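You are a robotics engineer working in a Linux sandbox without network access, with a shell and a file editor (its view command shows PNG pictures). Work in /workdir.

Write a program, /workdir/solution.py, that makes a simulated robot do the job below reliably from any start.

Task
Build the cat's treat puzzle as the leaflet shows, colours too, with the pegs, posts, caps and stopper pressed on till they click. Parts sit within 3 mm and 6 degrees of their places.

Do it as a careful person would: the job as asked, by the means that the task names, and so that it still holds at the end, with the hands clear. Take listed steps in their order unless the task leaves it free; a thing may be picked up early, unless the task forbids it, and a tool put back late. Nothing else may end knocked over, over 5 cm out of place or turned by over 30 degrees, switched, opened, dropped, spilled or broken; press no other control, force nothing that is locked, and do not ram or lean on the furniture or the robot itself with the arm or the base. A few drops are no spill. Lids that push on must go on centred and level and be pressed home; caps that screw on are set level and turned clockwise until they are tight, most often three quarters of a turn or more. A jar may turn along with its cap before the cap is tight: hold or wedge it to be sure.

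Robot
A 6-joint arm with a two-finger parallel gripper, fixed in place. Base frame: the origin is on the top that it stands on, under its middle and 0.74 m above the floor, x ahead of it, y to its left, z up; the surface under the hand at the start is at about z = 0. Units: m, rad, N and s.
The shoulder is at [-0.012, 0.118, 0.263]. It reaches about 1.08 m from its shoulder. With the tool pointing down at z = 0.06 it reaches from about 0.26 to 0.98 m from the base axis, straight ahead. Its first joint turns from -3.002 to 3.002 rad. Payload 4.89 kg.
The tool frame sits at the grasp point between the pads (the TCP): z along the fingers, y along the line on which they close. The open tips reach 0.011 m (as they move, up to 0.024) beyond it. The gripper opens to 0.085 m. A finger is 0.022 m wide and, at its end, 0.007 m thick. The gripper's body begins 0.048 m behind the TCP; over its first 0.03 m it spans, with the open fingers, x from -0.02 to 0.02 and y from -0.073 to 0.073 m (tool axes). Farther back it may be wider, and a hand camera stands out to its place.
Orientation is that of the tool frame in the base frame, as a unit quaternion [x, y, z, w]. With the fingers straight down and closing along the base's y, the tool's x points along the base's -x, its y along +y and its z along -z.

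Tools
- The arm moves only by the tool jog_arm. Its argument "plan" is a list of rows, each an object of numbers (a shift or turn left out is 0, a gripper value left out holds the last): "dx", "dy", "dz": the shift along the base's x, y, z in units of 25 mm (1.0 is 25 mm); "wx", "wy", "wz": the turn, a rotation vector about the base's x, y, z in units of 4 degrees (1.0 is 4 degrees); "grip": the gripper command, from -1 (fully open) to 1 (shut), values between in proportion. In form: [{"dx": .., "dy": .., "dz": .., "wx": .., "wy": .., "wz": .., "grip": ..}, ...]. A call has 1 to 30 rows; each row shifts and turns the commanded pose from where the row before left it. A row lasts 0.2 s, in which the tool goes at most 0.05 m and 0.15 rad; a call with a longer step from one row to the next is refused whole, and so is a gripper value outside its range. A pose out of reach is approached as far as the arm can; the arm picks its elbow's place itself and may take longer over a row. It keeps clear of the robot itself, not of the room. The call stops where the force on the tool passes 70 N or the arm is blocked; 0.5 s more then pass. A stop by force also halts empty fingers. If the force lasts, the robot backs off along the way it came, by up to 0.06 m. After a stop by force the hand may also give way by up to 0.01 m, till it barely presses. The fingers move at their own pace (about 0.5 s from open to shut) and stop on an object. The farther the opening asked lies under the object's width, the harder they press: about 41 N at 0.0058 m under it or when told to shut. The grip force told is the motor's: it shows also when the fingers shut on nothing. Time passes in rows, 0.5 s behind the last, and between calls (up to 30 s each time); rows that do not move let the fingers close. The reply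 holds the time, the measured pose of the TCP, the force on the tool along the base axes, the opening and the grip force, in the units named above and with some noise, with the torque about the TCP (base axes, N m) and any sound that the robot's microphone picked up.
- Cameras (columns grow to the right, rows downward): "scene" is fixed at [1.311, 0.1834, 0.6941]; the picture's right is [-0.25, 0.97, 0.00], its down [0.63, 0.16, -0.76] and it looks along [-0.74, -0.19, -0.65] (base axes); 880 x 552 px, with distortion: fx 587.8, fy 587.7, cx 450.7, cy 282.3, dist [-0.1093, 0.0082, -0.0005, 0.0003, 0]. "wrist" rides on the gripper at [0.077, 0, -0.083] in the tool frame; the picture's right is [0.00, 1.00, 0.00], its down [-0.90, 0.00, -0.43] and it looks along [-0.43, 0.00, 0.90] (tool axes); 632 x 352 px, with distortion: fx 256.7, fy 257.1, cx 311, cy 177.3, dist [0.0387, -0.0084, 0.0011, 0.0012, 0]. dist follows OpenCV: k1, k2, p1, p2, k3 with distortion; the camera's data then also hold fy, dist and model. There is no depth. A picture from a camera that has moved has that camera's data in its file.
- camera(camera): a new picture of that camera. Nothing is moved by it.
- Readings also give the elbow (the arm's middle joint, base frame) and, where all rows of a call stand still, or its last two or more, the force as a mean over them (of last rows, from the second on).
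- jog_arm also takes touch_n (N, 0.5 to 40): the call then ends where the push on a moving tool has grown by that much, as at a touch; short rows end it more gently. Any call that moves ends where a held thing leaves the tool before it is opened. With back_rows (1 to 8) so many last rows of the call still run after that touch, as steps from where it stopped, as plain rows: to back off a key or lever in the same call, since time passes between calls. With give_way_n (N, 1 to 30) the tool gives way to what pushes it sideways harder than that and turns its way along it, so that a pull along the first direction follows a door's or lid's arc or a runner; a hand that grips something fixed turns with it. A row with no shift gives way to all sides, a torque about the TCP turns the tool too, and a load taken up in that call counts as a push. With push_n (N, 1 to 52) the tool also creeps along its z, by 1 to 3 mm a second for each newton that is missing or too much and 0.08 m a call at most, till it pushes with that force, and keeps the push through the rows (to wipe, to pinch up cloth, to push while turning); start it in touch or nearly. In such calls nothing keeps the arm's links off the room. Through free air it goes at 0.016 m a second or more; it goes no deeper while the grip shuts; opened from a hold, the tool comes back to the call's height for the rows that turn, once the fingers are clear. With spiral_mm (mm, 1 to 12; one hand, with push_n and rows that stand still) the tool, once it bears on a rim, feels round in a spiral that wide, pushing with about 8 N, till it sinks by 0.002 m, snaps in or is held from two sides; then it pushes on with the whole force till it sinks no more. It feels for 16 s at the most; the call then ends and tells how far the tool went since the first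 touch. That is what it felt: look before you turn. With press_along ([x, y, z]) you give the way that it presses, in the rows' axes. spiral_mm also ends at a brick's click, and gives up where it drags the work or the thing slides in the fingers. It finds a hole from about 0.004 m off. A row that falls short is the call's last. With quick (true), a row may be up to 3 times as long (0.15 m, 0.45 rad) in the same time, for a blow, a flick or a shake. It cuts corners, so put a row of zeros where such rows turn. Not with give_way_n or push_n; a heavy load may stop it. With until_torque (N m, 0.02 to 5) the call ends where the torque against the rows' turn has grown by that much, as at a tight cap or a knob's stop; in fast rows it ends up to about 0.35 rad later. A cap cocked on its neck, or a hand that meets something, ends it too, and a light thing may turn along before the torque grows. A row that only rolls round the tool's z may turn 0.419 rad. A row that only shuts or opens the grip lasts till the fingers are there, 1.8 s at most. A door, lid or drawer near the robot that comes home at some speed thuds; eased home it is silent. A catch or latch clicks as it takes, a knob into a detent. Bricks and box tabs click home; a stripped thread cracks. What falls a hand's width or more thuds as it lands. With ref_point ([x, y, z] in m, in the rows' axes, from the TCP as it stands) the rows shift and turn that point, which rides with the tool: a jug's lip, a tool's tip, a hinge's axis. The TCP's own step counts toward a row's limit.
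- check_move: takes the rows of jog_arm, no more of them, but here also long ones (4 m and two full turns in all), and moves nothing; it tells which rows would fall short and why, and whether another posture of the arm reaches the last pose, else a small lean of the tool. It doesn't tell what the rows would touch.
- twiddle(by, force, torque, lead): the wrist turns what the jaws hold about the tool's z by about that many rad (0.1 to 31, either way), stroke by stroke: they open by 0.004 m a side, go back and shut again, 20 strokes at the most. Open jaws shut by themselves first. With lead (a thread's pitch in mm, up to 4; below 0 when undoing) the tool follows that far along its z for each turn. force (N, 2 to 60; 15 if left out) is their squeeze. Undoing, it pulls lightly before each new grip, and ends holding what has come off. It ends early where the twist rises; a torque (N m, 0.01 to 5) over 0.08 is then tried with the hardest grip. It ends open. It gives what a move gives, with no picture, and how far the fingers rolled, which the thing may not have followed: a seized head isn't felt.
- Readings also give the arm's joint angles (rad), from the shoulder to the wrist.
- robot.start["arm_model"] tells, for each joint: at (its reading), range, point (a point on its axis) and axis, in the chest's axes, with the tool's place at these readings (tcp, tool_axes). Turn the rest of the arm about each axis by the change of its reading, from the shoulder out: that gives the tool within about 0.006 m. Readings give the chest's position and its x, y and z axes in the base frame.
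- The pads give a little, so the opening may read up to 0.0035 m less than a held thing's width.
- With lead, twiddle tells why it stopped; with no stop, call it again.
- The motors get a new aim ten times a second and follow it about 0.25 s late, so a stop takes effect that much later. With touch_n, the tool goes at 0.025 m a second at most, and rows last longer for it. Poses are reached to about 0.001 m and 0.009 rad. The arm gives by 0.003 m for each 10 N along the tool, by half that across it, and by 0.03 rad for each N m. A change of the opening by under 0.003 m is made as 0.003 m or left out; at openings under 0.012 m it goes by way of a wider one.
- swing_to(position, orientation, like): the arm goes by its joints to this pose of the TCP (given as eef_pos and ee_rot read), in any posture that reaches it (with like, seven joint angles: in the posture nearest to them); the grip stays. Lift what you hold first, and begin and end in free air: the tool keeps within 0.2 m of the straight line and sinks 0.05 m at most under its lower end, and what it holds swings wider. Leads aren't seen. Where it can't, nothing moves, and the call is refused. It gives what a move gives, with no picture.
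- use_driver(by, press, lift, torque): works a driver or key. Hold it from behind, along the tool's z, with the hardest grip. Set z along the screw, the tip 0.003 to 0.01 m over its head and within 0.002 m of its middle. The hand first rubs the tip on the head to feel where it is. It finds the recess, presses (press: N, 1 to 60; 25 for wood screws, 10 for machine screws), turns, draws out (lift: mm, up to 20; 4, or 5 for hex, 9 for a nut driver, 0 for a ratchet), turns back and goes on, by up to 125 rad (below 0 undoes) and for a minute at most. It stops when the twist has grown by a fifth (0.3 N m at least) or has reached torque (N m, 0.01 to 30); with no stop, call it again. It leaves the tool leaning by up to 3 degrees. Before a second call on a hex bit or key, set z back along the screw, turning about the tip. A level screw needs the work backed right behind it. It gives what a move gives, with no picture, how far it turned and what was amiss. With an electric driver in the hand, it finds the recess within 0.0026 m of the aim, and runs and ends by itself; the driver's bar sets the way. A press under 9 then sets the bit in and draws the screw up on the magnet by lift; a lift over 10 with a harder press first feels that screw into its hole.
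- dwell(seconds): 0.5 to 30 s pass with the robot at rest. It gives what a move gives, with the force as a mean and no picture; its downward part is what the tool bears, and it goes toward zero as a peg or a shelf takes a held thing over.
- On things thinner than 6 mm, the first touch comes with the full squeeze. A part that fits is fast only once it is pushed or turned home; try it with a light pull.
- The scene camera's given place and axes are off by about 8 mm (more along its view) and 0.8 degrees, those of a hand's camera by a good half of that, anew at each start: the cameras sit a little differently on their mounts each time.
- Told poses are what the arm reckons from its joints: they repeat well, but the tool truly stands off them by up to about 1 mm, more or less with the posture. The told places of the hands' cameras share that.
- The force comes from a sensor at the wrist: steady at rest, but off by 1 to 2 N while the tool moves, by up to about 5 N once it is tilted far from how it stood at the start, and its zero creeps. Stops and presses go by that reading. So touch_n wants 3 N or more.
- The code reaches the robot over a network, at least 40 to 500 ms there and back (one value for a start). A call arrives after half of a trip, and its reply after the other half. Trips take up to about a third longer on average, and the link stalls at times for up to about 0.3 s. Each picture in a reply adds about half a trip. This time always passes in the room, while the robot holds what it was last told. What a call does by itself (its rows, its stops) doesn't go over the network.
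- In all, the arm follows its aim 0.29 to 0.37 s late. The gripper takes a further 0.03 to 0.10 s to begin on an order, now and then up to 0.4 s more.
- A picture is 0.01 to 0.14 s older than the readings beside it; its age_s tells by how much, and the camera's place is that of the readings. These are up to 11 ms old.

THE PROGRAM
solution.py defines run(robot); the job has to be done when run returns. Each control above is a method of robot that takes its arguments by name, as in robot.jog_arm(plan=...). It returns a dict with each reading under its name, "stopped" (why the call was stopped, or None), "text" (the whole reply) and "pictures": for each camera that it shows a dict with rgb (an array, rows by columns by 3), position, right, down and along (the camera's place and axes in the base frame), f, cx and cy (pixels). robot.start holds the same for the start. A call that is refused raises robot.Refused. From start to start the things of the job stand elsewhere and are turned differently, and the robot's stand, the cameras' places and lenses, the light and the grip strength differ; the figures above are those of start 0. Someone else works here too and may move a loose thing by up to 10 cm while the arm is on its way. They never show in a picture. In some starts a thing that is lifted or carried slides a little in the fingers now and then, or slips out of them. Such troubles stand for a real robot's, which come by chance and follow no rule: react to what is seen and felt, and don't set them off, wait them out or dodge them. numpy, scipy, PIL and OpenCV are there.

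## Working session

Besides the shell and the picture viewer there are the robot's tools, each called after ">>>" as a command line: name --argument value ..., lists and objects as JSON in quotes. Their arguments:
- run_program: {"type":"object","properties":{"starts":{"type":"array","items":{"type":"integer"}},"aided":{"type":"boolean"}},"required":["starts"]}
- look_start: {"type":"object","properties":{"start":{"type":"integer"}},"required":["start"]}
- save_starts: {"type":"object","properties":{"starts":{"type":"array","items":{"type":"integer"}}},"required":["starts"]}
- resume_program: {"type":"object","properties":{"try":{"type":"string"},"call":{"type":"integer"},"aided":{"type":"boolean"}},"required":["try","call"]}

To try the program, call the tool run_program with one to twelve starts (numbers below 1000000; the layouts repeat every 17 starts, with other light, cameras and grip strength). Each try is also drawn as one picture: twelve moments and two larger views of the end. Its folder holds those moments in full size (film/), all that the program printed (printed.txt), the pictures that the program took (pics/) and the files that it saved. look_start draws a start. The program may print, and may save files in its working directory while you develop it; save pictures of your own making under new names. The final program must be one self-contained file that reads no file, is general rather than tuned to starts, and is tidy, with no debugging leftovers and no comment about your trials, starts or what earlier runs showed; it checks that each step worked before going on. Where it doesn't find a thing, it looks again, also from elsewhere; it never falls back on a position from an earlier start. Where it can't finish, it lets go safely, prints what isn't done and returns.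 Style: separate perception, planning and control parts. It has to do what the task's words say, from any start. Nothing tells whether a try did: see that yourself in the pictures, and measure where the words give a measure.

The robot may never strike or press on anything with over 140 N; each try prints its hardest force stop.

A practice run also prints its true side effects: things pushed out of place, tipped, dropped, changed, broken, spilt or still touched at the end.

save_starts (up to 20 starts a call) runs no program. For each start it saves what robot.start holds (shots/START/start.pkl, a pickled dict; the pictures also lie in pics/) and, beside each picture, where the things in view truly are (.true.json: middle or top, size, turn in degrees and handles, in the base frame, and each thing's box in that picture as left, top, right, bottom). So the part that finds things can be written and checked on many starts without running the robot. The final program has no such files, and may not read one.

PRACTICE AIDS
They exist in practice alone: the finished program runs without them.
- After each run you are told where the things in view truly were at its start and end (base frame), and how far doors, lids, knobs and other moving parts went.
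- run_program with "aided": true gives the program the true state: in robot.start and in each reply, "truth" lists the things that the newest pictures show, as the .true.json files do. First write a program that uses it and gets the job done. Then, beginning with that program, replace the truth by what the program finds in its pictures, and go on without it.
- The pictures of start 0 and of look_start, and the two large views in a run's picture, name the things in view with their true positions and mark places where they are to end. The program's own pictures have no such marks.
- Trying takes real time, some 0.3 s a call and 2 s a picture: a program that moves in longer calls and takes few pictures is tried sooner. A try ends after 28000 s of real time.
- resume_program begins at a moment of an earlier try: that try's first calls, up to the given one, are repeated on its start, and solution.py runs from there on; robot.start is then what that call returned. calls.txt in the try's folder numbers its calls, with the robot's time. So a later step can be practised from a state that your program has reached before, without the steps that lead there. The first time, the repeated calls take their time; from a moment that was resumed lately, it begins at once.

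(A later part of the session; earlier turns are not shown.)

```bash
cd /workdir && cat src/80_build.py
```

```text
# ======================================================================================
# Control: building
# ======================================================================================

CLEAR_OF_HOLE = 0.018           # the height over a hole's mouth from which the hand takes a last look
TIP_PUSHES = (25, 38, 52)       # N
GRIP_PUSHES = (0.35, 0.62, 0.78)    # as shares of the grip's force; a part slides between the pads under a harder push
TAPS = np.array([(2, 0), (-2, 0), (1, 1.7), (-1, -1.7), (-1, 1.7), (1, -1.7), (4, 0), (-4, 0), (3, 1.7), (-3, -1.7),
                 (3, -1.7), (-3, 1.7)]) * MM        # along the pads and across them


class Builder:
    def __init__(self, robot):
        self.table, self.hand = Table(), Hand(robot)
        self.pilot = Pilot(self.hand, self.table)
        self.surveyor = Surveyor(self.pilot)
        self.places = []
        self.latched = set()                    # the places at which a part has clicked
        self.stuck = set()                      # those at which pressing did not get it home
        self.spots = []                         # free spots for putting the held part down
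        self.setbacks = 0                       # since the last part went home
        self.misses = 0                         # vain tries to seat the held part

    def is_done(self, place):
        return place in self.table.seated and (place in self.latched or not place.clicks)

    def build(self):
        steps = self.surveyor.survey()
        self.places = [place for step in steps for place in step]
        for _ in range(3):
            for step in steps:
                self.do_step(step)
            self.surveyor.retried(self.inspect)
            if all(map(self.is_done, self.places)):
                return

    def do_step(self, step):
        self.setbacks = 0
        for _ in range(10 + 10 * len(step)):
            todo = [place for place in step if not self.is_done(place) and all(base in self.table.seated for base in place.bases)]
            if not todo and not self.pilot.load or self.setbacks > 7:
                break
            try:
                unlatched = [place for place in todo if place in self.table.seated]
                if self.pilot.load:
                    self.deliver(todo)
                elif unlatched:
                    self.press_home(unlatched[0])
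                elif not self.fetch(todo):
                    break
            except Setback as setback:
                print(f"setback: {setback}")
                self.setbacks += 1
                self.pilot.check_load()
        self.let_go()

    # ---- taking a part

    def fetch(self, places):
        """Takes a part for one of some places, or one that is in its way; tells whether there is any to take."""
        table, shapes = self.table, list(dict.fromkeys(place.shape for place in places))
        self.pilot.rise()
        self.surveyor.watch_leaflet()
        for shape in [s for s in table.last_seen if table.missing(s) > 0]:
            self.surveyor.hunt(shape)
            table.last_seen.pop(shape)
        if not any(t.shape in shapes for t in table.loose) and not any(self.surveyor.hunt(shape) for shape in shapes):
            return False
        parts = sorted((t for t in table.loose if t.shape in shapes),
                       key=lambda t: (t.tilt < 15 * DEG, -t.pose[2, 3] // 0.008, np.linalg.norm(t.centre - table.board.centre)))
        first = self.setbacks // 2 % len(parts)
        for part in parts[first:] + parts[:first]:
            if part in table.loose and self.take(part, places):
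                return True
        for blocker in self.blockers(parts, places):
            if blocker in table.loose and self.take(blocker, []):
                return True
        raise Setback("no part can be taken as things lie")

    def blockers(self, parts, places):
        """The loose parts that lie on some places or nearest to some parts."""
        for place in places:
            yield from self.table.in_the_way(place)
        points = [t.centre for t in parts] + [self.table.home(place).centre for place in places]
        distances = {t: t.distance(np.array(points)).min() for t in self.table.loose if t not in parts}
        yield from [t for t in sorted(distances, key=distances.get) if distances[t] < 0.1][:3]

    def take(self, part, places):
        """Picks a part up so that it can be seated, or else put down better; tells whether there is a way to."""
        table, pilot = self.table, self.pilot
        views = self.surveyor.examine(part)
        if views is None:
            raise Setback(f"the {part.shape.name} is not where it was")
        print("  take", part.shape.name, "tilt", round(part.tilt / DEG), part.centre * 1e3)  # DEV
        for place in places:
            if place.shape is part.shape and place not in self.stuck and self.sits_in(part, place):
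                table.loose.remove(part)
                table.seated.append(place)
                return True
        stops = list(itertools.islice(plan_pickups(pilot.room(part), self.hand.tool, part, home_goals(table, part, places)), 12))
        self.spots = []
        if not stops:
            self.spots = self.surveyor.find_spots(part.centre)
            goals = parking_goals(part.shape, self.spots, part.tilt + 10 * DEG)
            stops = list(itertools.islice(plan_pickups(pilot.room(part), self.hand.tool, part, goals), 12))
        if not stops:
            return False
        first = 2 * self.setbacks % len(stops)
        stop = pilot.go(stops[first:] + stops[:first], lambda stop: stop.hover, lambda stop: stop.opening)
        print("   pick w", stop.pinch.width, "open", round(stop.opening * 1e3), "cost", round(stop.cost, 1), "lean", round(angle_between(stop.tool[:3, 2], -Z) / DEG), "to", stop.goal.place and stop.goal.place.spot)  # DEV
        self.close_on(part, stop, views)
        return True

    def close_on(self, part, stop, views):
        """From over a part: takes a last look, goes down round it, grips it and lifts it."""
        table, hand, shape = self.table, self.hand, part.shape
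        hand.settle(stop.hover)
        view, others = hand.wrist_view(), table.besides(part)
        now = table.settled(shape, stop.part.pose, views + [view] * 2, others, (4, 3, 2, 1.5))
        last = judged(shape, now.pose, [view], others, shaded=True)
        print("      hover", round(now.score, 2), round(last.score, 2), round(last.seen), (now.centre - stop.part.centre) * 1e3, round(gap(now.pose, stop.part.pose)[1] / DEG, 1))  # DEV
        if last.score < LOST and last.seen > 30 or np.linalg.norm(now.centre - stop.part.centre) > 4 * MM:
            raise Setback(f"the {shape.name} has moved")
        tool = shifted(stop.tool, (now.centre - stop.part.centre) * (1, 1, 0))
        hand.settle(shifted(tool, Z * (hand.tool[2, 3] - tool[2, 3])), Z * tip_reach(stop.opening))
        aim = shifted(hand.tool, Z * (tool[2, 3] - hand.tool[2, 3]))
        if hand.feel(shifted(aim, 6 * MM * Z), 5) or hand.feel(aim, 4, 2 * MM):
            print("      touch at", round((hand.tool[2, 3] - aim[2, 3]) * 1e3, 1))  # DEV
            if hand.tool[2, 3] > aim[2, 3] + 2.5 * MM:
                raise Setback(f"the fingers met something beside the {shape.name}")
            hand.withdraw(2 * MM)
        hand.set_opening(0)
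        print("      grip", round(hand.opening * 1e3, 1), hand.force - hand.idle_force, (hand.tool - tool)[:3, 3] * 1e3)  # DEV
        if not -4.5 * MM < hand.opening - stop.pinch.width * MM < 1.5 * MM:
            hand.set_opening(stop.opening)
            raise Setback(f"the fingers did not get hold of the {shape.name}")
        table.loose.remove(part)
        load = Thing(shape, inverse(hand.tool) @ now.pose)
        self.pilot.load, self.pilot.pinch, self.misses = Thing(shape, centred(load, stop.pinch)), stop.pinch, 0

    # ---- setting a part down

    def deliver(self, places):
        """Seats the held part in one of some places, or else puts it down where it can be taken better."""
        pilot = self.pilot
        goals = home_goals(self.table, pilot.load, places)
        stops = list(itertools.islice(plan_deliveries(pilot.room(), self.hand.tool, pilot.load, pilot.pinch, goals), 12))
        if (self.misses == 3 or not stops) and self.park(places):
            return
        if not stops:
            raise Setback(f"there is no room to set the {pilot.load.shape.name} down")
        first = 2 * self.misses % len(stops)
        self.seat(stops[first:] + stops[:first])

    def seat(self, stops):
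        table, hand, pilot = self.table, self.hand, self.pilot

        def hover(stop):
            return shifted(stop.tool, Z * (stop.goal.place.depth * MM + CLEAR_OF_HOLE))

        try:
            stop = pilot.carry(stops, hover) if self.misses < 2 else pilot.go(stops, hover)
        except Setback:
            self.misses += 1
            raise
        place, spin = stop.goal.place, inverse(table.board.pose) @ stop.goal.pose
        print("   seat", place.spot, "cost", round(stop.cost, 1), "lean", round(angle_between(stop.tool[:3, 2], -Z) / DEG))  # DEV
        hand.settle(hover(stop))
        view, (slid, swung) = pilot.look_at_load()
        if not self.surveyor.track(table.board, [view], [Thing(place.shape, hand.tool @ pilot.load.pose)]):
            self.surveyor.resurvey()
            raise Setback("the board has been moved")
        home = table.board.pose @ spin
        if slid > 3 * MM or swung > 3 * DEG or gap(home, stop.goal.pose)[0] > 3 * MM:
            return
        self.misses += 1
        self.insert(place, home)
        self.release(stop.opening, stop.hover[2, 3] - stop.tool[2, 3])
        table.seated.append(place)
        self.stuck.discard(place)
        if hand.clicked and place.clicks:
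            self.latched.add(place)
        else:
            self.verify(place, [hand.wrist_view()])
        self.setbacks = 0

    def insert(self, place, home):
        """Lowers the held part into its hole, feels for the hole if it meets the rim, and pushes it home."""
        hand, held, is_peg = self.hand, self.pilot.load.pose, place.shape in PEGS.values()
        tool = home @ inverse(held)

        def height():
            return (hand.tool @ held)[2, 3] - home[2, 3]

        def descend(to, force, step):
            return hand.feel(shifted(hand.tool, Z * (to - height())), force, step)

        hand.clicked = False
        hand.settle(shifted(tool, Z * height()), held[:3, 3])
        print("      aim error", (hand.tool @ held - home)[:2, 3] * 1e3, rotvec((hand.tool @ held)[:3, :3] @ home[:3, :3].T) / DEG)  # DEV
        if not descend(place.depth * MM + 4 * MM, 5, 5 * MM):
            descend(-4 * MM, 11 if is_peg else 4, 2 * MM)
        print("      touch", round(height() * 1e3, 1), hand.force - hand.idle_force, hand.clicked)  # DEV
        found = height() < place.catch * MM
        if not found and height() < place.depth * MM + 6 * MM:
            found = self.tap_for_hole(tool, place) if is_peg else self.circle_for_hole(tool, place)
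        self.pilot.check_load()
        if not found or not self.pilot.load:
            hand.relax()
            raise Setback(f"the {place.shape.name} did not go into its place")
        for share in GRIP_PUSHES if place.clicks else GRIP_PUSHES[:1]:
            if not hand.clicked and height() > -3 * MM:
                hand.push(share * hand.squeeze)
                print("      push", round(share * hand.squeeze), round(height() * 1e3, 1), hand.force - hand.idle_force, hand.clicked)  # DEV

    def circle_for_hole(self, home, place):
        """Rubs the held part round on the rim of its hole; home is the hand's pose with the part in place."""
        hand, rim = self.hand, self.hand.tool[2, 3]
        hand.push(10, 5, spiral_mm=4)
        print("      SPIRAL", (hand.tool - home)[:3, 3] * 1e3, hand.force - hand.idle_force, hand.clicked, str(hand.reply["stopped"])[17:50])  # DEV
        return hand.tool[2, 3] < max(home[2, 3] + place.catch * MM, rim - place.depth * MM + 2.5 * MM)

    def tap_for_hole(self, home, place):
        """Sets a peg down here and there round its hole, since rubbing would swing it between the pads."""
        hand, across = self.hand, unit(home[:3, 1] * (1, 1, 0))
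        over, taps = shifted(home, Z * (hand.tool[2, 3] - home[2, 3] + 8 * MM)), [(hand.tool[2, 3], np.zeros(3))]
        for offset in TAPS @ (np.cross(across, Z), across):
            hand.tap(shifted(over, offset), 0.016, 11)
            taps.append((hand.tool[2, 3], offset))
            print("      tap", offset[:2] * 1e3, (hand.tool - home)[:3, 3] * 1e3, hand.force - hand.idle_force, hand.clicked)  # DEV
            (lowest, best), highest = min(taps, key=lambda tap: tap[0]), max(height for height, _ in taps)
            if hand.clicked or lowest < max(home[2, 3] + place.catch * MM, highest - 4 * MM):
                if best is not offset:
                    hand.tap(shifted(over, best), 0.016, 11)
                return hand.tool[2, 3] < lowest + 2 * MM
        return False

    def release(self, opening, rise):
        self.hand.relax()
        self.hand.set_opening(opening)
        self.pilot.load = None
        self.hand.withdraw(rise)

    def sits_in(self, part, place):
        home = self.table.board.pose @ place.pose
        turned = 0 if part.shape.is_round else abs(wrap(2 * (yaw_of(part.pose) - yaw_of(home)))) / 2
        offset = part.centre - apply(home, part.shape.centre)
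        slack = place.catch / 3.6 if place.clicks else 0.65
        return (np.hypot(*offset[:2]) < max(2, 1.7 * slack) * MM and -2.5 * MM < offset[2] < 3.5 * slack * MM
                and max(part.tilt, turned) < max(4.5, 3.3 * slack) * DEG)

    def verify(self, place, views):
        """Makes sure that a part sits in its place; if it does not, it counts as loose again."""
        table, home = self.table, self.table.board.pose @ place.pose
        others = [t for t in table.besides(None) if not np.allclose(t.pose, home)]

        def best_fit(views):
            return max((fit(place.shape, shifted(home, Z * rise), views, LOOSE, others, (6, 4, 3, 2, 1.5))
                        for rise in (0, place.depth * MM / 2, place.depth * MM)), key=lambda t: t.score)

        part = best_fit(views) if len(views) > 2 else \
            fit(place.shape, home, views, stiffness((0.3, 0.3, 0.2), (0.5, 0.5, 0.5)), others, (3, 2, 1.5), shaded=True)
        print("      verify", place.shape.name, len(views), round(part.score, 2), round(part.seen), (part.pose - home)[:3, 3] * 1e3, round(gap(part.pose, home)[1] / DEG, 1))  # DEV
        if part.score < LIKELY or not self.sits_in(part, place):
            views = self.pilot.look_round(part.centre, 3, others)
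            self.surveyor.refresh(views, part.centre)
            home = table.board.pose @ place.pose
            part = best_fit(views)
            print("      verify again", round(part.score, 2), round(part.seen), (part.pose - home)[:3, 3] * 1e3, round(gap(part.pose, home)[1] / DEG, 1))  # DEV
        if part.score > LOST and self.sits_in(part, place):
            return
        table.seated.remove(place)
        self.latched.discard(place)
        if part.score > LIKELY:
            table.loose.append(part)
        else:
            self.table.lose(part)
        raise Setback(f"{place} does not sit right")

    def press_home(self, place):
        """Presses a seated part with the shut fingertips until it clicks."""
        table, hand, pilot = self.table, self.hand, self.pilot
        pilot.rise()
        hand.set_opening(0)
        others = [table.home(other) for other in table.seated if other is not place] + table.loose + table.slabs
        tools = plan_presses(Room(hand.arm, others), hand.tool, table.home(place))
        tool = pilot.go(tools, lambda T: shifted(T, Z * CLEAR_OF_HOLE))
        before = table.board.pose
        hand.settle(shifted(tool, Z * CLEAR_OF_HOLE))
        if not self.surveyor.track(table.board, [hand.wrist_view()]):
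            self.surveyor.resurvey()
            raise Setback("the board has been moved")
        tool = table.board.pose @ inverse(before) @ tool
        hand.settle(shifted(tool, Z * CLEAR_OF_HOLE), Z * tip_reach(0))
        hand.clicked = False
        touched = hand.feel(shifted(hand.tool, Z * (tool[2, 3] - hand.tool[2, 3] - 4 * MM)), 4, 2 * MM)
        print("   press", place.spot, "touch", round((hand.tool - tool)[2, 3] * 1e3, 1))  # DEV
        for force in TIP_PUSHES if touched else ():
            if not hand.clicked and -3 * MM < hand.tool[2, 3] - tool[2, 3] < (place.catch + 1) * MM:
                hand.push(force, 10)
                print("      push", force, round((hand.tool - tool)[2, 3] * 1e3, 1), hand.force - hand.idle_force, hand.clicked)  # DEV
        is_home = hand.clicked or touched and abs(hand.tool[2, 3] - tool[2, 3]) < 2 * MM
        hand.relax()
        hand.withdraw(0.025)
        if not hand.clicked:
            self.verify(place, [hand.wrist_view()])
        if is_home:
            self.latched.add(place)
            return
        self.stuck.add(place)
        table.seated.remove(place)
        table.loose.append(table.home(place))
        raise Setback(f"{place} did not click")

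    def park(self, places=()):
        """Puts the held part down on a tray, if possible so that it can be taken for one of some places; tells whether
        there is a way to."""
        hand, pilot, shape = self.hand, self.pilot, self.pilot.load.shape
        self.spots = self.spots or self.surveyor.find_spots(hand.tool[:3, 3])
        stops = plan_parkings(pilot.room(), hand.tool, pilot.load, pilot.pinch, self.spots, home_goals(self.table, pilot.load, places))
        if not stops:
            return False
        stop = pilot.carry(stops, lambda stop: shifted(stop.tool, 0.025 * Z))
        print("   park", stop.part.centre * 1e3, "tilt", round(stop.part.tilt / DEG), "cost", round(stop.cost, 1), "lean", round(angle_between(stop.tool[:3, 2], -Z) / DEG))  # DEV
        hand.settle(shifted(stop.tool, 0.025 * Z))
        slid, swung = pilot.look_at_load()[1]
        if slid > 3 * MM or swung > 6 * DEG:
            return True
        if not hand.feel(shifted(hand.tool, -0.02 * Z), 4):
            hand.feel(shifted(hand.tool, -0.01 * Z), 3, 1.5 * MM)
        part = Thing(shape, hand.tool @ pilot.load.pose)
        print("      down", (part.pose - stop.part.pose)[:3, 3] * 1e3, hand.force - hand.idle_force)  # DEV
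        self.table.loose.append(part)
        self.release(stop.opening, stop.hover[2, 3] - stop.tool[2, 3])
        self.spots = []
        return True

    def let_go(self):
        """Leaves the hand empty: the held part goes on a tray, or failing that on whatever is under it."""
        for _ in range(3):
            try:
                if self.pilot.load:
                    self.park()
            except Setback as setback:
                print(f"setback: {setback}")
                self.pilot.check_load()
        if self.pilot.load:
            self.hand.feel(shifted(self.hand.tool, -Z * lowest_point(self.hand.tool, self.hand.opening, self.pilot.load)), 4)
            self.table.lose(Thing(self.pilot.load.shape, self.hand.tool @ self.pilot.load.pose))
            self.release(self.hand.opening + 0.01, 0.03)

    # ---- the end

    def inspect(self):
        """Looks over the board; whatever no longer sits in its place counts as loose again."""
        table = self.table
        views = self.pilot.look_over(levelled(table.board.pose) @ flat_pose(0, 0, 0.03, np.pi / 2))
        self.surveyor.refresh(views, table.board.centre)
        for place in [p for p in table.seated if p not in self.latched and not any(p in other.bases for other in table.seated)]:
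            try:
                self.verify(place, views_of(table.home(place).centre, views))
            except Setback as setback:
                print(f"setback: {setback}")

    def finish(self):
        """Lets go, takes the hand clear, and tells what is not done."""
        try:
            self.let_go()
            self.hand.withdraw(max(0.25 - self.hand.tool[2, 3], 0.01))
            self.hand.set_opening(WIDE)
        except Setback as setback:
            print(f"setback: {setback}")
        undone = [place for place in self.places if not self.is_done(place)]
        for place in undone:
            print(f"not done: {place}" + (" has not clicked" if place in self.table.seated else ""))
        if not undone:
            print("the puzzle is built" if self.places else "not done: nothing is built")


def run(robot):
    builder = Builder(robot)
    try:
        builder.build()
    except Setback as setback:
        print(f"giving up: {setback}")
    finally:
        builder.finish()
```

```bash
cd /workdir && cat src/30_finding.py
```

```text
# ======================================================================================
# Perception: the leaflet, and finding the parts
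# ======================================================================================

def balance_white(camera, views, leaflet):
    """Takes the camera's colour cast from the leaflet's paper."""
    points = apply(leaflet.pose @ LEAFLET.frame, square_grid(0.14, 0.01) * (1.4, 1, 1))
    pixels = np.concatenate([sample(v.rgb, v.project(points)[None])[0][v.shows(points)] for v in views]).astype(float)
    pixels = pixels[pixels.max(axis=1) < 250]
    if len(pixels) > 100:
        paper = pixels[pixels.sum(axis=1) >= np.percentile(pixels.sum(axis=1), 60)]
        camera.gains = np.clip(np.median(paper.mean(axis=1, keepdims=True) / paper, axis=0), 0.8, 1.25).astype(np.float32)
        for view in views:
            view.cache.clear()


def plan_pose(leaflet):
    return leaflet.pose @ LEAFLET.frame @ pose(np.r_[PLAN_CENTRE, 3] * MM)


def read_plan(view, leaflet):
    """The colours that the leaflet's plan shows at the wells and at the peg holes; None if they are not clear."""
    guess = plan_pose(leaflet)
    shifts = square_grid(0.03, 0.002) @ guess[:3, :3].T
    prior = stiffness((10, 10, 3), (1, 2, 1), guess[:3, :3])
    fits = [fit(PLAN, T, [view], prior) for _, T in peaks(sweep(PLAN, [guess], shifts, [view], 2.0), [guess], shifts, 4, 0.005)]
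    plan = max(fits, key=lambda thing: thing.score)

    def colours_at(places, radius, colours):
        patches = [apply(plan.pose, square_grid(radius, radius / 2) + np.r_[place, 0] * PLAN_SCALE * MM) for place in places]
        likeness = np.array([[sample(view.hue(c), view.project(p)[None])[0].mean() * view.shows(p).all() for c in colours]
                             for p in patches])
        return [colours[k] for k in likeness.argmax(axis=1)], likeness.max(axis=1).min()

    (covers, cover_clarity), (pegs, peg_clarity) = colours_at(WELLS, 4 * MM, list(COVERS)), colours_at(PEG_HOLES, MM, list(PEGS))
    counts_agree = sorted(covers) == sorted(COVERS) and all(pegs.count(c) == KIT[shape] for c, shape in PEGS.items())
    return (covers, pegs) if plan.score > 0.5 and counts_agree and min(cover_clarity, peg_clarity) > 0.15 else None


TILE, STEP = 0.08, 0.004
SURE, LIKELY, LOST = 0.55, 0.42, 0.3        # scores at which a part is taken at once, taken at all, given up
SUNK = {POST: 14 * MM, FENCE: 12 * MM, STOPPER: 7 * MM, **dict.fromkeys(PEGS.values(), 12 * MM)}   # in a tray's holes


@functools.lru_cache(maxsize=None)
def attitudes(shape, stage):
    """Poses of a part with its middle over the origin and its lowest point at z = 0: upright, lying or any other."""
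    tilts = ((0,), (90, 180), (25, 50, 70, 135) if shape.is_round else (25, 55, 135))[stage]
    rolls = (0,) if shape.is_round or stage == 0 else (0, 90) if stage == 1 else (0, 45, 90, 135)
    count = 2 * int(np.ceil(np.pi * shape.radius / 0.008))
    poses = []
    for tilt, roll in itertools.product(tilts, rolls):
        for k in range(count if tilt % 180 else 0 if roll else 1 if shape.is_round else count // 2):
            R = rot(Z * 2 * np.pi * k / count) @ rot(Y * tilt * DEG) @ rot(Z * roll * DEG)
            poses.append(pose(np.r_[-(R @ shape.centre)[:2], -shape.lowest(R)], R))
    return poses


def overlap(a, b):
    """Whether two parts take up the same room."""
    if np.linalg.norm(a.centre - b.centre) > a.shape.radius + b.shape.radius:
        return False
    return any((one.distance(apply(other.pose, other.shape.skin)) < -1.2 * MM).mean() > 0.06 for one, other in ((a, b), (b, a))) \
        or np.linalg.norm(a.centre - b.centre) < 0.012


def views_of(point, views, count=5):
    """The nearest views that show a point."""
    showing = [v for v in views if v.shows(point[None])[0]]
    return sorted(showing, key=lambda v: np.linalg.norm(v.eye - point))[:count]


class Table:
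    """What is known to be on the table."""

    def __init__(self):
        self.board = self.leaflet = None
        self.trays, self.loose = [], []
        self.seated = []                    # the places that are filled
        self.last_seen = {}                 # kind of part -> where one was lost

    @property
    def slabs(self):
        return [t for t in (self.board, self.leaflet, *self.trays) if t]

    @property
    def parts(self):
        return self.loose + [self.home(place) for place in self.seated]

    def besides(self, part):
        """What may hide a part."""
        return [t for t in self.parts + self.slabs if t is not part]

    def missing(self, shape):
        return KIT[shape] - sum(t.shape is shape for t in self.parts)

    def lose(self, part):
        if part in self.loose:
            self.loose.remove(part)
        self.last_seen[part.shape] = part.centre

    def home(self, place):
        return Thing(place.shape, self.board.pose @ place.pose)

    def in_the_way(self, place):
        """The loose parts that would hinder a part's being lowered into a place."""
        way = np.concatenate([apply(self.home(place).pose, place.shape.skin) + Z * rise for rise in (0.008, 0.02, 0.035)])
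        return [t for t in self.loose if t.distance(way).min() < 1.5 * MM]

    def ground(self, points):
        """Height of the table, tray or board under each point."""
        height = np.zeros(len(points))
        for slab in (self.board, *self.trays):
            inside = (np.abs(to_local(slab.pose, points)[:, :2]) < slab.shape.high[:2]).all(axis=1)
            height[inside] = slab.pose[2, 3] + slab.shape.high[2]
        return height

    def settled(self, shape, T, views, others, reaches=(6, 4, 3, 2, 1.5)):
        """A part fitted to the views; one that nearly rests on the ground or stands in a hole is set exactly so."""
        part = fit(shape, T, views, LOOSE, others, reaches)
        up = part.pose[2, :3]
        rest = shape.nearest_rest(up)
        if angle_between(up, rest) > 10 * DEG:
            return part
        R = part.pose[:3, :3] @ swing(rest, up)
        level = pose(part.centre - R @ shape.centre, R)
        drops = level[2, 3] + shape.lowest(R) - self.ground(part.centre[None])[0] + np.array([0, SUNK.get(shape, 0) * (rest[2] > 0.9)])
        drop = drops[np.abs(drops).argmin()]
        if abs(drop) > 6 * MM:
            return part
        resting = fit(shape, shifted(level, -drop * Z), views, stiffness((10, 10, 0.15), (0.05, 0.05, 20)), others, (4, 3, 2, 1.5))
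        return resting if resting.score > part.score - 0.06 or abs(drop) < 2 * MM and angle_between(up, rest) < 4 * DEG else part

    def refined(self, shape, T, views, others):
        """The best fit of a part near a pose, or turned over from it."""
        part = self.settled(shape, T, views, others)
        if shape not in (CUP, CAP) or part.score < LOST:
            return part
        turns = [X * np.pi] + ([Y * np.pi / 2, Y * -np.pi / 2] if shape is CAP else [])
        fits = [part] + [self.settled(shape, nudged(part.pose, np.r_[0, 0, 0, part.pose[:3, :3] @ turn], shape.centre), views, others, (3, 2, 1.5))
                         for turn in turns]
        return max(fits, key=lambda t: t.evidence * (1 - 0.03 * t.tilt))

    def rests(self, part):
        """Whether a part is borne by something, or stands in a hole."""
        skin = apply(part.pose, part.shape.skin)
        above = (skin[:, 2] - self.ground(skin)).min()
        borne = above < 4 * MM or any(t.distance(skin).min() < 3 * MM for t in self.parts if t is not part)
        return borne and skin[:, 2].min() > -4 * MM and (self.leaflet.distance(skin) > -2 * MM).all()

    def _guesses(self, shape, stage, views, tiles):
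        guesses = []
        for tile in tiles:
            near = views_of(tile + 0.03 * Z, views, 4)
            if len(near) < 2:
                continue
            shifts = square_grid(TILE / 2, STEP)
            shifts[:, 2] = self.ground(shifts + tile)
            pixels = [v.project(shifts + tile + np.array([0.005, 0.015, 0.03])[:, None, None] * Z) for v in near]
            keep = np.mean([sample(v.activity, uv) for v, uv in zip(near, pixels)], axis=0).max(axis=0) > 0.5
            if shape.colour:
                tint = np.mean([sample(v.tint(shape.colour), uv) for v, uv in zip(near, pixels)], axis=0).max(axis=0)
                keep &= ndimage.maximum_filter(tint.reshape(round(np.sqrt(len(tint))), -1), 5).ravel() > 0.4
            shifts = shifts[keep]
            drops = ((0, SUNK.get(shape, 0)), (0,), (0, 9 * MM, 18 * MM))[stage]
            shifts = np.unique(np.concatenate([shifts - drop * Z for drop in drops]), axis=0)
            shifts = shifts[shifts[:, 2] > -2 * MM]
            if len(shifts):
                poses = [shifted(T, tile) for T in attitudes(shape, stage)]
                guesses += peaks(sweep(shape, poses, shifts, near, 2.5), poses, shifts, 2 + 2 * stage, 0.012)
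        return sorted(guesses, key=lambda guess: -guess[0])

    def search(self, views, tiles, shapes):
        """Looks for the missing parts of some kinds in squares of the table: upright first, then in any pose."""
        candidates = []
        for stage, least in ((0, SURE), (1, SURE), (2, LIKELY)):
            wanted, parts = [s for s in shapes if self.missing(s) > 0], self.parts
            bodies = [apply(t.pose, t.shape.skin) for t in parts] + [apply(self.leaflet.pose, LEAFLET.surface[::20])]
            for view in views if wanted else ():
                view.disregard(bodies + [corners(*box) for box in STAND], [self.board, *self.trays])
            for shape in wanted:
                guesses = (T for _, T in self._guesses(shape, stage, views, tiles)
                           if not any(overlap(Thing(shape, T), t) for t in parts))
                for T in itertools.islice(guesses, 3 * self.missing(shape) + 3 + 4 * stage):
                    candidates.append(self.refined(shape, T, views_of(apply(T, shape.centre), views), self.besides(None)))
            for part in sorted(candidates, key=lambda t: -t.evidence):
                if part.score > least and self.missing(part.shape) > 0 and self.rests(part) \
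                        and not any(overlap(part, t) for t in self.parts):
                    self.loose.append(part)


def levelled(T):
    return flat_pose(T[0, 3], T[1, 3], 0, yaw_of(T))


def fit_load(load, view):
    """The part between the pads (a Thing in the tool frame) as a view shows it, also if it has slid or swung.

    One view does not tell how far off the part is, so a slide is taken to go downward as far as the view allows."""
    shape, start, line = load.shape, view.tool @ load.pose, view.tool[:3, 1]
    across, down = unit(np.cross(line, apply(start, shape.centre) - view.eye)), line * line[2] - Z
    slide = unit(across + 6 * down * (down @ across))
    axes = np.c_[slide, line, np.cross(slide, line)]
    pivot = to_local(start, apply(view.tool, Z * (tip_reach(view.opening) - 6 * MM)))
    shifts = np.outer(np.arange(-20, 21) * MM, slide)

    def best_of(turns, prior):
        poses = [nudged(start, np.r_[0, 0, 0, line * turn * DEG], pivot) for turn in turns]
        guesses = [start] + [T for _, T in peaks(sweep(shape, poses, shifts, [view], 2.5), poses, shifts, 3, 0.003)]
        return max((fit(shape, T, [view], prior, shaded=True) for T in guesses),
                   key=lambda t: t.score - 8 * np.linalg.norm(t.centre - apply(start, shape.centre)))

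    slid = best_of([0], stiffness((2, 0.15, 0.15), (0.1, 0.4, 0.1), axes))
    swung = best_of(range(-40, 41, 4), stiffness((2, 0.15, 0.15), (0.1, 5, 0.1), axes))
    print("      load", round(slid.score, 2), to_local(view.tool, slid.centre) * 1e3 - load.centre * 1e3, "| swung", round(swung.score, 2), to_local(view.tool, swung.centre) * 1e3 - load.centre * 1e3, round(rotvec(swung.pose[:3, :3] @ start[:3, :3].T) @ line / DEG, 1), round(slid.seen))  # DEV
    best = swung if swung.score > 1.35 * slid.score + 0.1 else slid
    return Thing(shape, inverse(view.tool) @ best.pose, best.score)


def free_spots(table, tray, views, count=3):
    """Spots on a tray that look plain and have room round them, the best first."""
    for view in views:
        view.disregard([], [table.board, *table.trays])
    spots = apply(tray.pose, lattice(TRAY.high * (-1, -1, 1) + (0.045, 0.045, 0), TRAY.high - (0.045, 0.045, 0), 0.01))
    around = spots[:, None] + square_grid(0.014, 0.014)
    busy = np.mean([sample(v.activity, v.project(around), outside=UNSEEN).mean(axis=1) for v in views], axis=0)
    room = np.min([t.distance(spots + 0.02 * Z) for t in table.parts] + [np.full(len(spots), 0.1)], axis=0)
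    cost, chosen = busy + ramp(room, 0.1, 0.03), []
    for k in np.argsort(cost):
        if room[k] > 0.035 and all(np.linalg.norm(spots[k] - spot) > 0.05 for spot in chosen):
            chosen.append(spots[k])
    return chosen[:count]


def tiles_near(centres, reach):
    """The middles of the squares that come within a reach of any of some points."""
    middle = np.round(np.mean(centres, axis=0) / TILE) * TILE * (1, 1, 0)
    tiles = square_grid(np.ptp(centres, axis=0).max() + reach + 2 * TILE, TILE) + middle
    return tiles[np.linalg.norm(tiles[:, None, :2] - np.array(centres)[:, :2], axis=2).min(axis=1) < reach + TILE / 2]
```

```bash
cd /workdir && cat src/20_vision.py
```

```text
# ======================================================================================
# Perception: pictures, and fitting models to them
# ======================================================================================

EDGE_BINS = 12
UNSEEN = 0.3                    # the evidence granted to a model point that a picture cannot show


def ramp(value, zero, one):
    return np.clip((value - zero) / (one - zero), 0, 1)


def sample(image, uv, interpolation=cv2.INTER_LINEAR, outside=0):
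    """Image values at pixel positions given as a (rows, columns, 2) array."""
    return cv2.remap(image, np.asarray(uv, np.float32), None, interpolation, borderValue=outside)


class Camera:
    """What is known of one camera beyond its told data: how it truly sits, and its colour cast."""

    def __init__(self):
        self.mount = np.eye(4)
        self.gains = np.ones(3, np.float32)
        self.calibrated = False


class View:
    """An undistorted picture with the pose of its camera, and for the wrist camera that of the hand."""

    def __init__(self, picture, camera, tool=None, opening=None):
        self.camera, self.tool, self.opening = camera, tool, opening
        self.K = np.array([[picture["f"], 0, picture["cx"]], [0, picture.get("fy", picture["f"]), picture["cy"]], [0, 0, 1]])
        rgb = np.ascontiguousarray(picture["rgb"][..., :3])
        self.height, self.width = rgb.shape[:2]
        lens = np.asarray(picture.get("dist", np.zeros(5)), float)
        u, v = cv2.initUndistortRectifyMap(self.K, lens, None, self.K, (self.width, self.height), cv2.CV_32FC1)
        self.rgb = cv2.remap(rgb, u, v, cv2.INTER_CUBIC, borderMode=cv2.BORDER_REPLICATE)
        self.framed = ((u > 2) & (v > 2) & (u < self.width - 3) & (v < self.height - 3)).astype(np.uint8)
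        axes = np.c_[picture["right"], picture["down"], picture["along"]]
        self.told = pose(picture["position"], Rotation.from_matrix(axes).as_matrix())
        self.explained = np.zeros((2, self.height, self.width), np.uint8)
        self.cache = {}

    def cached(self, key, make, variant=None):
        """What make gives; of several variants only the latest is kept, to save memory."""
        if key not in self.cache or self.cache[key][0] != variant:
            self.cache[key] = variant, make()
        return self.cache[key][1]

    @property
    def pose(self):
        return self.told @ self.camera.mount

    @property
    def eye(self):
        return self.pose[:3, 3]

    def project(self, points):
        h = to_local(self.pose, points) @ self.K.T
        return h[..., :2] / np.maximum(h[..., 2:], 1e-3)

    def rays(self, uv):
        return unit(np.c_[uv, np.ones(len(uv))] @ np.linalg.inv(self.K).T @ self.pose[:3, :3].T)

    def shows(self, points):
        """Whether points fall in the picture and beside the hand."""
        return sample(self.open_area, self.project(points)[None], cv2.INTER_NEAREST)[0] > 0

    @property
    def open_area(self):
        def make():
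            mask = self.framed.copy()
            if self.tool is not None:
                margin = (0.7 if self.camera.calibrated else 9) * MM
                for low, high in hand_boxes(self.opening)[:13]:
                    points = np.maximum(corners(low - margin, high + margin), (-1, -1, -0.08))
                    hull = cv2.convexHull(np.clip(self.project(apply(self.tool, points)), -4e3, 4e3).astype(np.int32))
                    cv2.fillConvexPoly(mask, hull, 0)
            return mask
        return self.cached("open", make)

    def unhidden(self, points, others):
        """Whether points are seen past the hand and past other things."""
        seen = sample(self.framed, self.project(points)[None], cv2.INTER_NEAREST)[0] > 0
        if self.tool is not None and self.camera.calibrated:
            boxes = hand_boxes(self.opening)[:13, :, None]
            margin = np.array([1.0, -0.3, 1.0]) * MM
            seen &= ~box_hides(to_local(self.tool, points), to_local(self.tool, self.eye),
                               boxes[:, 0] - margin, boxes[:, 1] + margin).any(axis=0)
        else:
            seen &= self.shows(points)
        eye = self.eye
        for other in others:
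            ray, towards = unit(points[seen] - eye), other.centre - eye
            if (np.linalg.norm(np.cross(ray, towards), axis=1) < other.shape.radius).any():
                seen[seen] = ~other.hides(points[seen], eye)
        return seen

    @property
    def lab(self):
        """The picture in a colour space in which changes of hue count more than shading."""
        def make():
            smooth = cv2.GaussianBlur(self.rgb.astype(np.float32) / 255, (0, 0), 0.6)
            return cv2.cvtColor(smooth, cv2.COLOR_RGB2Lab) * np.float32([1, 1.3, 1.3])
        return self.cached("lab", make)

    @property
    def hsv(self):
        """Hue, saturation and brightness relative to the whole picture, without the camera's cast."""
        def make():
            smooth = cv2.GaussianBlur(self.rgb.astype(np.float32) / 255, (0, 0), 0.8) * self.camera.gains
            hsv = cv2.cvtColor(smooth, cv2.COLOR_RGB2HSV)
            hsv[..., 2] /= np.median(hsv[..., 2][self.open_area > 0]) + 0.02
            return hsv.astype(np.float16)
        return self.cached("hsv", make).astype(np.float32)

    def colour(self, name):
        """How much each pixel looks like a named colour, from 0 to 1."""
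        return self.cached("colour", lambda: colour_likeness(name, self.hsv).astype(np.float32), name)

    def hue(self, name):
        """How near each pixel's hue is to a named colour's, however pale or dark it is printed."""
        return ramp(np.abs((self.hsv[..., 0] - np.mean(COLOURS[name][0]) + 180) % 360 - 180), 50, 10)

    def disregard(self, bodies, lines):
        """Takes what known things cover (sets of points) and the lines that they draw (poses of slabs) out of searches."""
        self.explained = np.zeros((2, self.height, self.width), np.uint8)
        for points in bodies:
            points = points[to_local(self.pose, points)[:, 2] > 0.02]
            if len(points) > 2:
                cv2.fillConvexPoly(self.explained[0], cv2.convexHull(np.clip(self.project(points), -4e3, 4e3).astype(np.int32)), 1)
        self.explained[0] = cv2.dilate(self.explained[0], np.ones((5, 5), np.uint8))
        for slab in lines:
            points, tangents, _ = slab.shape.visible_edges(to_local(slab.pose, self.eye))
            ends = apply(slab.pose, points[:, None] + tangents[:, None] * [[-4 * MM], [4 * MM]])
            ends = ends[to_local(self.pose, ends)[..., 2].min(axis=1) > 0.02]
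            cv2.polylines(self.explained[1], list(np.round(self.project(ends)).astype(np.int32)), False, 1, 3)
        for key in ("tint", "maps", "activity"):
            self.cache.pop(key, None)

    @property
    def searched(self):
        return (self.open_area > 0) & (self.explained[0] == 0)

    def tint(self, name):
        """The likeness to a colour, neutral where something else is in the way."""
        return self.cached("tint", lambda: np.where(self.searched, self.colour(name), np.float32(UNSEEN)), name)

    def _edges(self):
        """The direction of the colour gradient, and the pixels on faint and on strong edges that are not explained."""
        def make():
            lab = cv2.GaussianBlur(self.lab, (0, 0), 0.7)
            gx, gy = (cv2.Sobel(lab, cv2.CV_32F, a, 1 - a) / 8 for a in (1, 0))
            xx, yy, xy = (gx * gx).sum(axis=2), (gy * gy).sum(axis=2), (gx * gy).sum(axis=2)
            angle = 0.5 * np.arctan2(2 * xy, xx - yy)
            strength = np.sqrt(xx + yy) / (lab[..., 0] + 20) * 1e4
            dx, dy = ((strength * f(angle)).astype(np.int16) for f in (np.cos, np.sin))
            return angle.astype(np.float16), [cv2.Canny(dx, dy, t * 0.6, t, L2gradient=True) > 0 for t in (170, 450)]
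        angle, levels = self.cached("edges", make)
        return angle.astype(np.float32), [level & self.searched & (self.explained[1] == 0) for level in levels]

    def edge_maps(self, blur):
        """For each edge direction, how near each pixel is to such an edge; the maps are stacked downward."""
        def make():
            (angle, levels), maps = self._edges(), []
            falling = (np.exp(-(np.arange(256) / 8 / blur) ** 2 / 2) * 127).astype(np.uint8)
            for k in range(EDGE_BINS):
                alike = np.cos(2 * (angle - k * np.pi / EDGE_BINS)) > np.cos(2 * 15 * DEG)
                near = [cv2.distanceTransform((~(level & alike)).astype(np.uint8), cv2.DIST_L2, 3) for level in levels]
                evidence = sum(cv2.LUT(cv2.convertScaleAbs(d, alpha=8), falling) for d in near)
                maps.append(np.where(self.searched, evidence, np.uint8(UNSEEN * 255)))
            return np.vstack(maps)
        return self.cached("maps", make, blur)

    @property
    def activity(self):
        """Whether edges of differing directions that nothing explains are near each pixel."""
        def make():
            angle, levels = self._edges()
            total, a, b = (cv2.blur((levels[0] * f).astype(np.float32), (41, 41)) for f in (1, np.cos(2 * angle), np.sin(2 * angle)))
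            return np.where(self.searched, ramp((total - np.hypot(a, b)) * 41 ** 2, 5, 25), UNSEEN).astype(np.float32)
        return self.cached("activity", make)


# name: (hue range in degrees, saturation range, range of brightness relative to the picture)
COLOURS = {
    "red": ((348, 372), (0.3, 1), (0.4, 9)),
    "orange": ((17, 32), (0.66, 1), (0.7, 9)),
    "yellow": ((45, 60), (0.33, 1), (0.7, 9)),
    "green": ((85, 126), (0.26, 1), (0.3, 9)),
    "teal": ((168, 196), (0.36, 1), (0.25, 9)),
    "blue": ((208, 232), (0.28, 1), (0.3, 9)),
    "purple": ((255, 320), (0.18, 1), (0.3, 9)),
    "wood": ((10, 48), (0.12, 0.85), (0.3, 9)),
    "paper": (None, (0, 0.25), (0.9, 9)),
    "white": (None, (0, 0.22), (0.8, 9)),
    "black": (None, (0, 0.2), (0, 1.1)),
}


def colour_likeness(name, hsv):
    hues, saturations, values = COLOURS[name]
    likeness = np.ones(hsv.shape[:-1], np.float32)
    if hues:
        likeness *= ramp(np.abs((hsv[..., 0] - np.mean(hues) + 180) % 360 - 180) - np.ptp(hues) / 2, 4, 0)
    if name == "black":                 # unlike the green table in shade
        likeness *= ramp(hsv[..., 1] * ramp(np.abs(hsv[..., 0] - 140), 55, 35), 0.09, 0.05)
    for channel, (low, high), soft in ((1, saturations, 0.08), (2, values, 0.15)):
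        likeness *= ramp(hsv[..., channel], low - soft, low) * ramp(hsv[..., channel], high + soft, high)
    return likeness


def projected(view, T, points, tangents):
    """Edge points of a model: in the base frame, in the picture, and their normals there."""
    points = apply(T, points)
    uv = view.project(points)
    along = unit(view.project(points + tangents @ T[:3, :3].T * 1e-4) - uv)
    return points, uv, np.c_[along[:, 1], -along[:, 0]]


@functools.lru_cache(maxsize=None)
def sketch(shape, direction):
    """Up to 64 of a model's edge points as they show from a direction (a tuple of whole numbers)."""
    points, tangents, weight = shape.visible_edges(shape.centre + max(0.25, 3 * shape.radius) * unit(direction))
    keep = np.unique(np.linspace(0, len(points) - 1, min(64, len(points))).astype(int))
    return points[keep], tangents[keep], (weight[keep] / weight[keep].sum()).astype(np.float32)


def sweep(shape, poses, shifts, views, blur):
    """Scores every pose at every shift (in the base frame) by the edges and the colour that the views show."""
    total = np.zeros((len(poses), len(shifts)), np.float32)
    for view in views:
        maps, eye, onto = view.edge_maps(blur), view.eye, view.K @ view.pose[:3, :3].T
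        moves = (shifts @ onto.T).astype(np.float32).T.copy()

        def pixels(points):
            h = ((points - eye) @ onto.T).astype(np.float32)
            nearness = 1 / np.maximum(h[:, 2:] + moves[2], np.float32(1e-3))
            return (h[:, :1] + moves[0]) * nearness, (h[:, 1:2] + moves[1]) * nearness

        for row, T in zip(total, poses):
            points, tangents, weight = sketch(shape, tuple(np.round(7 * unit(to_local(T, eye) - shape.centre)).astype(int)))
            if len(points) < 5:
                row += UNSEEN
                continue
            points, _, normal = projected(view, T, points, tangents)
            bins = np.round(np.arctan2(normal[:, 1], normal[:, 0]) / np.pi * EDGE_BINS) % EDGE_BINS
            u, v = pixels(points)
            v = np.clip(v, 0, view.height - 1) + (bins[:, None] * view.height).astype(np.float32)
            score = weight @ cv2.remap(maps, u, v, cv2.INTER_NEAREST, borderValue=UNSEEN * 255) / 255
            if shape.colour:
                tint = cv2.remap(view.tint(shape.colour), *pixels(apply(T, shape.core)), cv2.INTER_NEAREST, borderValue=UNSEEN)
                score = 0.6 * score + 0.4 * tint.mean(axis=0)
            row += score
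    return total / len(views)


@dataclass
class Matches:
    """Model edge points in one view, each with the nearest edge that the picture has along its normal."""
    view: View
    points: np.ndarray          # in the model's frame
    normal: np.ndarray
    target: np.ndarray
    weight: np.ndarray
    strength: np.ndarray        # 0 where no edge was found, 1 for a clear one

    def residuals(self, T):
        """Distances in pixels, and their gradients with respect to the points' places in the base frame."""
        camera, K = self.view.pose, self.view.K
        world = apply(T, self.points)
        local = to_local(camera, world)
        scaled = self.normal * (K[0, 0], K[1, 1]) / local[:, 2:]
        gradient = np.c_[scaled, -(scaled * local[:, :2]).sum(axis=1) / local[:, 2]] @ camera[:3, :3].T
        return ((self.view.project(world) - self.target) * self.normal).sum(axis=1), gradient, world


def match_edges(view, shape, T, reach, others):
    points, tangents, weight = shape.visible_edges(to_local(T, view.eye))
    seen = view.unhidden(apply(T, points), others) if len(points) else np.zeros(0, bool)
    return match_points(view, T, points[seen], tangents[seen], weight[seen], reach) if seen.sum() > 3 else None


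def match_points(view, T, points, tangents, weight, reach):
    _, uv, normal = projected(view, T, points, tangents)
    steps = np.arange(-reach - 1, reach + 1.01, 0.5)
    line = uv[:, None] + steps[:, None] * normal[:, None]
    beside = np.c_[-normal[:, 1], normal[:, 0]][:, None] * 0.8
    profile = (sample(view.lab, line + beside, cv2.INTER_CUBIC) + sample(view.lab, line - beside, cv2.INTER_CUBIC)) / 2
    change = np.linalg.norm(profile[:, 2:] - profile[:, :-2], axis=2)
    steps, middle = steps[2:-2], change[:, 1:-1]
    contrast = middle / (profile[:, 2:-2, 0] + 20) * ((middle >= change[:, :-2]) & (middle >= change[:, 2:]))
    best = (np.sqrt(np.minimum(contrast, 0.2)) * np.exp(-(steps / reach) ** 2 / 2)).argmax(axis=1)
    rows = np.arange(len(best))
    a, b, c = (change[rows, best + k] for k in range(3))
    offset = steps[best] + 0.25 * np.clip((a - c) / np.minimum(a - 2 * b + c, -1e-6), -2, 2)
    return Matches(view, points, normal, uv + offset[:, None] * normal, weight, ramp(contrast[rows, best], 0.015, 0.06))


def nudged(T, step, pivot):
    """The pose shifted by step[:3] and turned by step[3:] about a point of its own."""
    R = rot(step[3:]) @ T[:3, :3]
    return pose(apply(T, pivot) + step[:3] - R @ pivot, R)


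def stiffness(shift, turn, axes=np.eye(3)):
    """Prior information on a pose from the spreads (mm, degrees) of its shifts and turns along given axes."""
    information = np.zeros((6, 6))
    information[:3, :3] = axes @ np.diag(1 / (np.array(shift, float) * MM) ** 2) @ axes.T
    information[3:, 3:] = axes @ np.diag(1 / (np.array(turn, float) * DEG) ** 2) @ axes.T
    return information


LOOSE = stiffness((10, 10, 10), (20, 20, 20))
LEVEL = stiffness((20, 20, 0.3), (0.1, 0.1, 20))
FIXED = stiffness((0.05, 0.05, 0.05), (0.01, 0.01, 0.01))


def fit(shape, start, views, prior=LOOSE, others=(), reaches=(4, 3, 2, 1.5), shaded=False):
    """Pulls a model onto the edges in the views; gives a Thing scored by how much of it they confirm."""
    T = start
    for reach in reaches:
        found = [m for m in (match_edges(view, shape, T, reach, others) for view in views) if m]
        for _ in range(3):
            offset = np.r_[apply(T, shape.centre) - apply(start, shape.centre), rotvec(T[:3, :3] @ start[:3, :3].T)]
            normal_matrix, pull = prior.copy(), prior @ offset
            for m in found:
                residual, gradient, world = m.residuals(T)
                J = np.c_[gradient, np.cross(world - apply(T, shape.centre), gradient)]
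                weight = m.weight * m.strength / (1 + (residual / (0.3 * reach)) ** 2)
                normal_matrix += J.T @ (J * weight[:, None])
                pull += J.T @ (weight * residual)
            T = nudged(T, -np.linalg.solve(normal_matrix, pull), shape.centre)
    return judged(shape, T, views, others, shaded)


def judged(shape, T, views, others=(), shaded=False):
    """A Thing scored by the share of its edges, and unless the hand shades it of its colour, that the views bear out."""
    edge_sum, edge_weight, tints, colour = 0.0, 12.0, [], None if shaded else shape.colour
    for view in views:
        m = match_edges(view, shape, T, 2, others)
        if m:
            edge_sum += (m.weight * m.strength * np.exp(-m.residuals(T)[0] ** 2 / (2 * 0.8 ** 2))).sum()
            edge_weight += m.weight.sum()
        if m and colour:
            core = apply(T, shape.core)
            seen = view.unhidden(core, [o for o in others if isinstance(o.shape, PartShape)]) & view.shows(core)
            tints += list(sample(view.colour(colour), view.project(core)[None])[0][seen])
    tint = ramp(np.sum(tints) / (len(tints) + 2), 0, 0.6) if colour else 1.0
    score = edge_sum / edge_weight * (0.3 + 0.7 * tint) / shape.clarity
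    return Thing(shape, T, float(score), float((score - 0.3) * edge_weight), float(edge_weight))


def calibrate(camera, views, board, board_prior=stiffness((30, 30, 1), (0.2, 0.2, 20)),
              mount_prior=stiffness((6, 6, 6), (1, 1, 1))):
    """Finds how the wrist camera truly sits, together with the board's pose, from views of the board and at last also
    from the pads that show in them."""
    T = board
    prior = np.zeros((12, 12))
    prior[:6, :6], prior[6:, 6:] = board_prior, mount_prior
    for reach in (6, 4, 3, 4, 3, 2, 1.5, 1.5) if camera.calibrated else (12, 10, 8, 6, 4, 3, 2, 1.5, 1.5):
        found = [(m, False) for m in (match_edges(view, BOARD, T, reach, ()) for view in views) if m]
        if camera.calibrated and reach < 5:
            found += [(match_points(view, view.tool, *pad_edges(view.opening), reach), True) for view in views]
        for _ in range(3):
            offset = np.r_[T[:3, 3] - board[:3, 3], rotvec(T[:3, :3] @ board[:3, :3].T),
                           camera.mount[:3, 3], rotvec(camera.mount[:3, :3])]
            normal_matrix, pull = prior.copy(), prior @ offset
            for m, on_hand in found:
                residual, gradient, world = m.residuals(m.view.tool if on_hand else T)
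                inner, local = gradient @ m.view.pose[:3, :3], to_local(m.view.pose, world)
                J = np.c_[np.c_[gradient, np.cross(world - T[:3, 3], gradient)] * (not on_hand), -inner, -np.cross(local, inner)]
                weight = m.weight * m.strength / (1 + (residual / (0.3 * reach)) ** 2)
                normal_matrix += J.T @ (J * weight[:, None])
                pull += J.T @ (weight * residual)
            step = -np.linalg.solve(normal_matrix, pull)
            T = nudged(T, step[:6], np.zeros(3))
            camera.mount = camera.mount @ pose(step[6:9], rot(step[9:]))
    camera.calibrated = True
    for view in views:
        view.cache.clear()
    return judged(BOARD, T, views)


def peaks(scores, poses, shifts, count, apart):
    """The best poses of a sweep that differ from each other by a distance or by a large turn."""
    chosen = []
    for flat in np.argsort(-scores, axis=None)[:60 * count]:
        i, j = np.unravel_index(flat, scores.shape)
        T = shifted(poses[i], shifts[j])
        if all(gap(T, other)[0] > apart or gap(T, other)[1] > 25 * DEG for _, other in chosen):
            chosen.append((scores[i, j], T))
            if len(chosen) == count:
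                break
    return chosen


def find_slab(shape, views, centre, half, yaws=np.arange(0, 360, 4) * DEG, others=(), count=10):
    """Searches a square of the table for the board, a tray or the leaflet; gives the fits, best first."""
    poses = [flat_pose(centre[0], centre[1], 0, yaw) for yaw in yaws]
    shifts = square_grid(half, 0.009)
    for other in others:
        shifts = shifts[np.linalg.norm(shifts[:, :2] + centre[:2] - other.centre[:2], axis=1) > (0.11 if shape is LEAFLET else 0.19)]
    prior = LEVEL if views[0].camera.calibrated else stiffness((30, 30, 6), (0.7, 0.7, 20))
    fits = []
    for _, rough in peaks(sweep(shape, poses, shifts, views, 5.0), poses, shifts, count, 0.03):
        turned, near = [rough @ flat_pose(0, 0, 0, turn * DEG) for turn in range(-5, 6)], square_grid(0.024, 0.003)
        _, T = peaks(sweep(shape, turned, near, views, 2.0), turned, near, 1, 0)[0]
        fits.append(fit(shape, T, views, prior, others, (5, 4, 3, 2, 2)))
    return sorted(fits, key=lambda thing: -thing.score)
```

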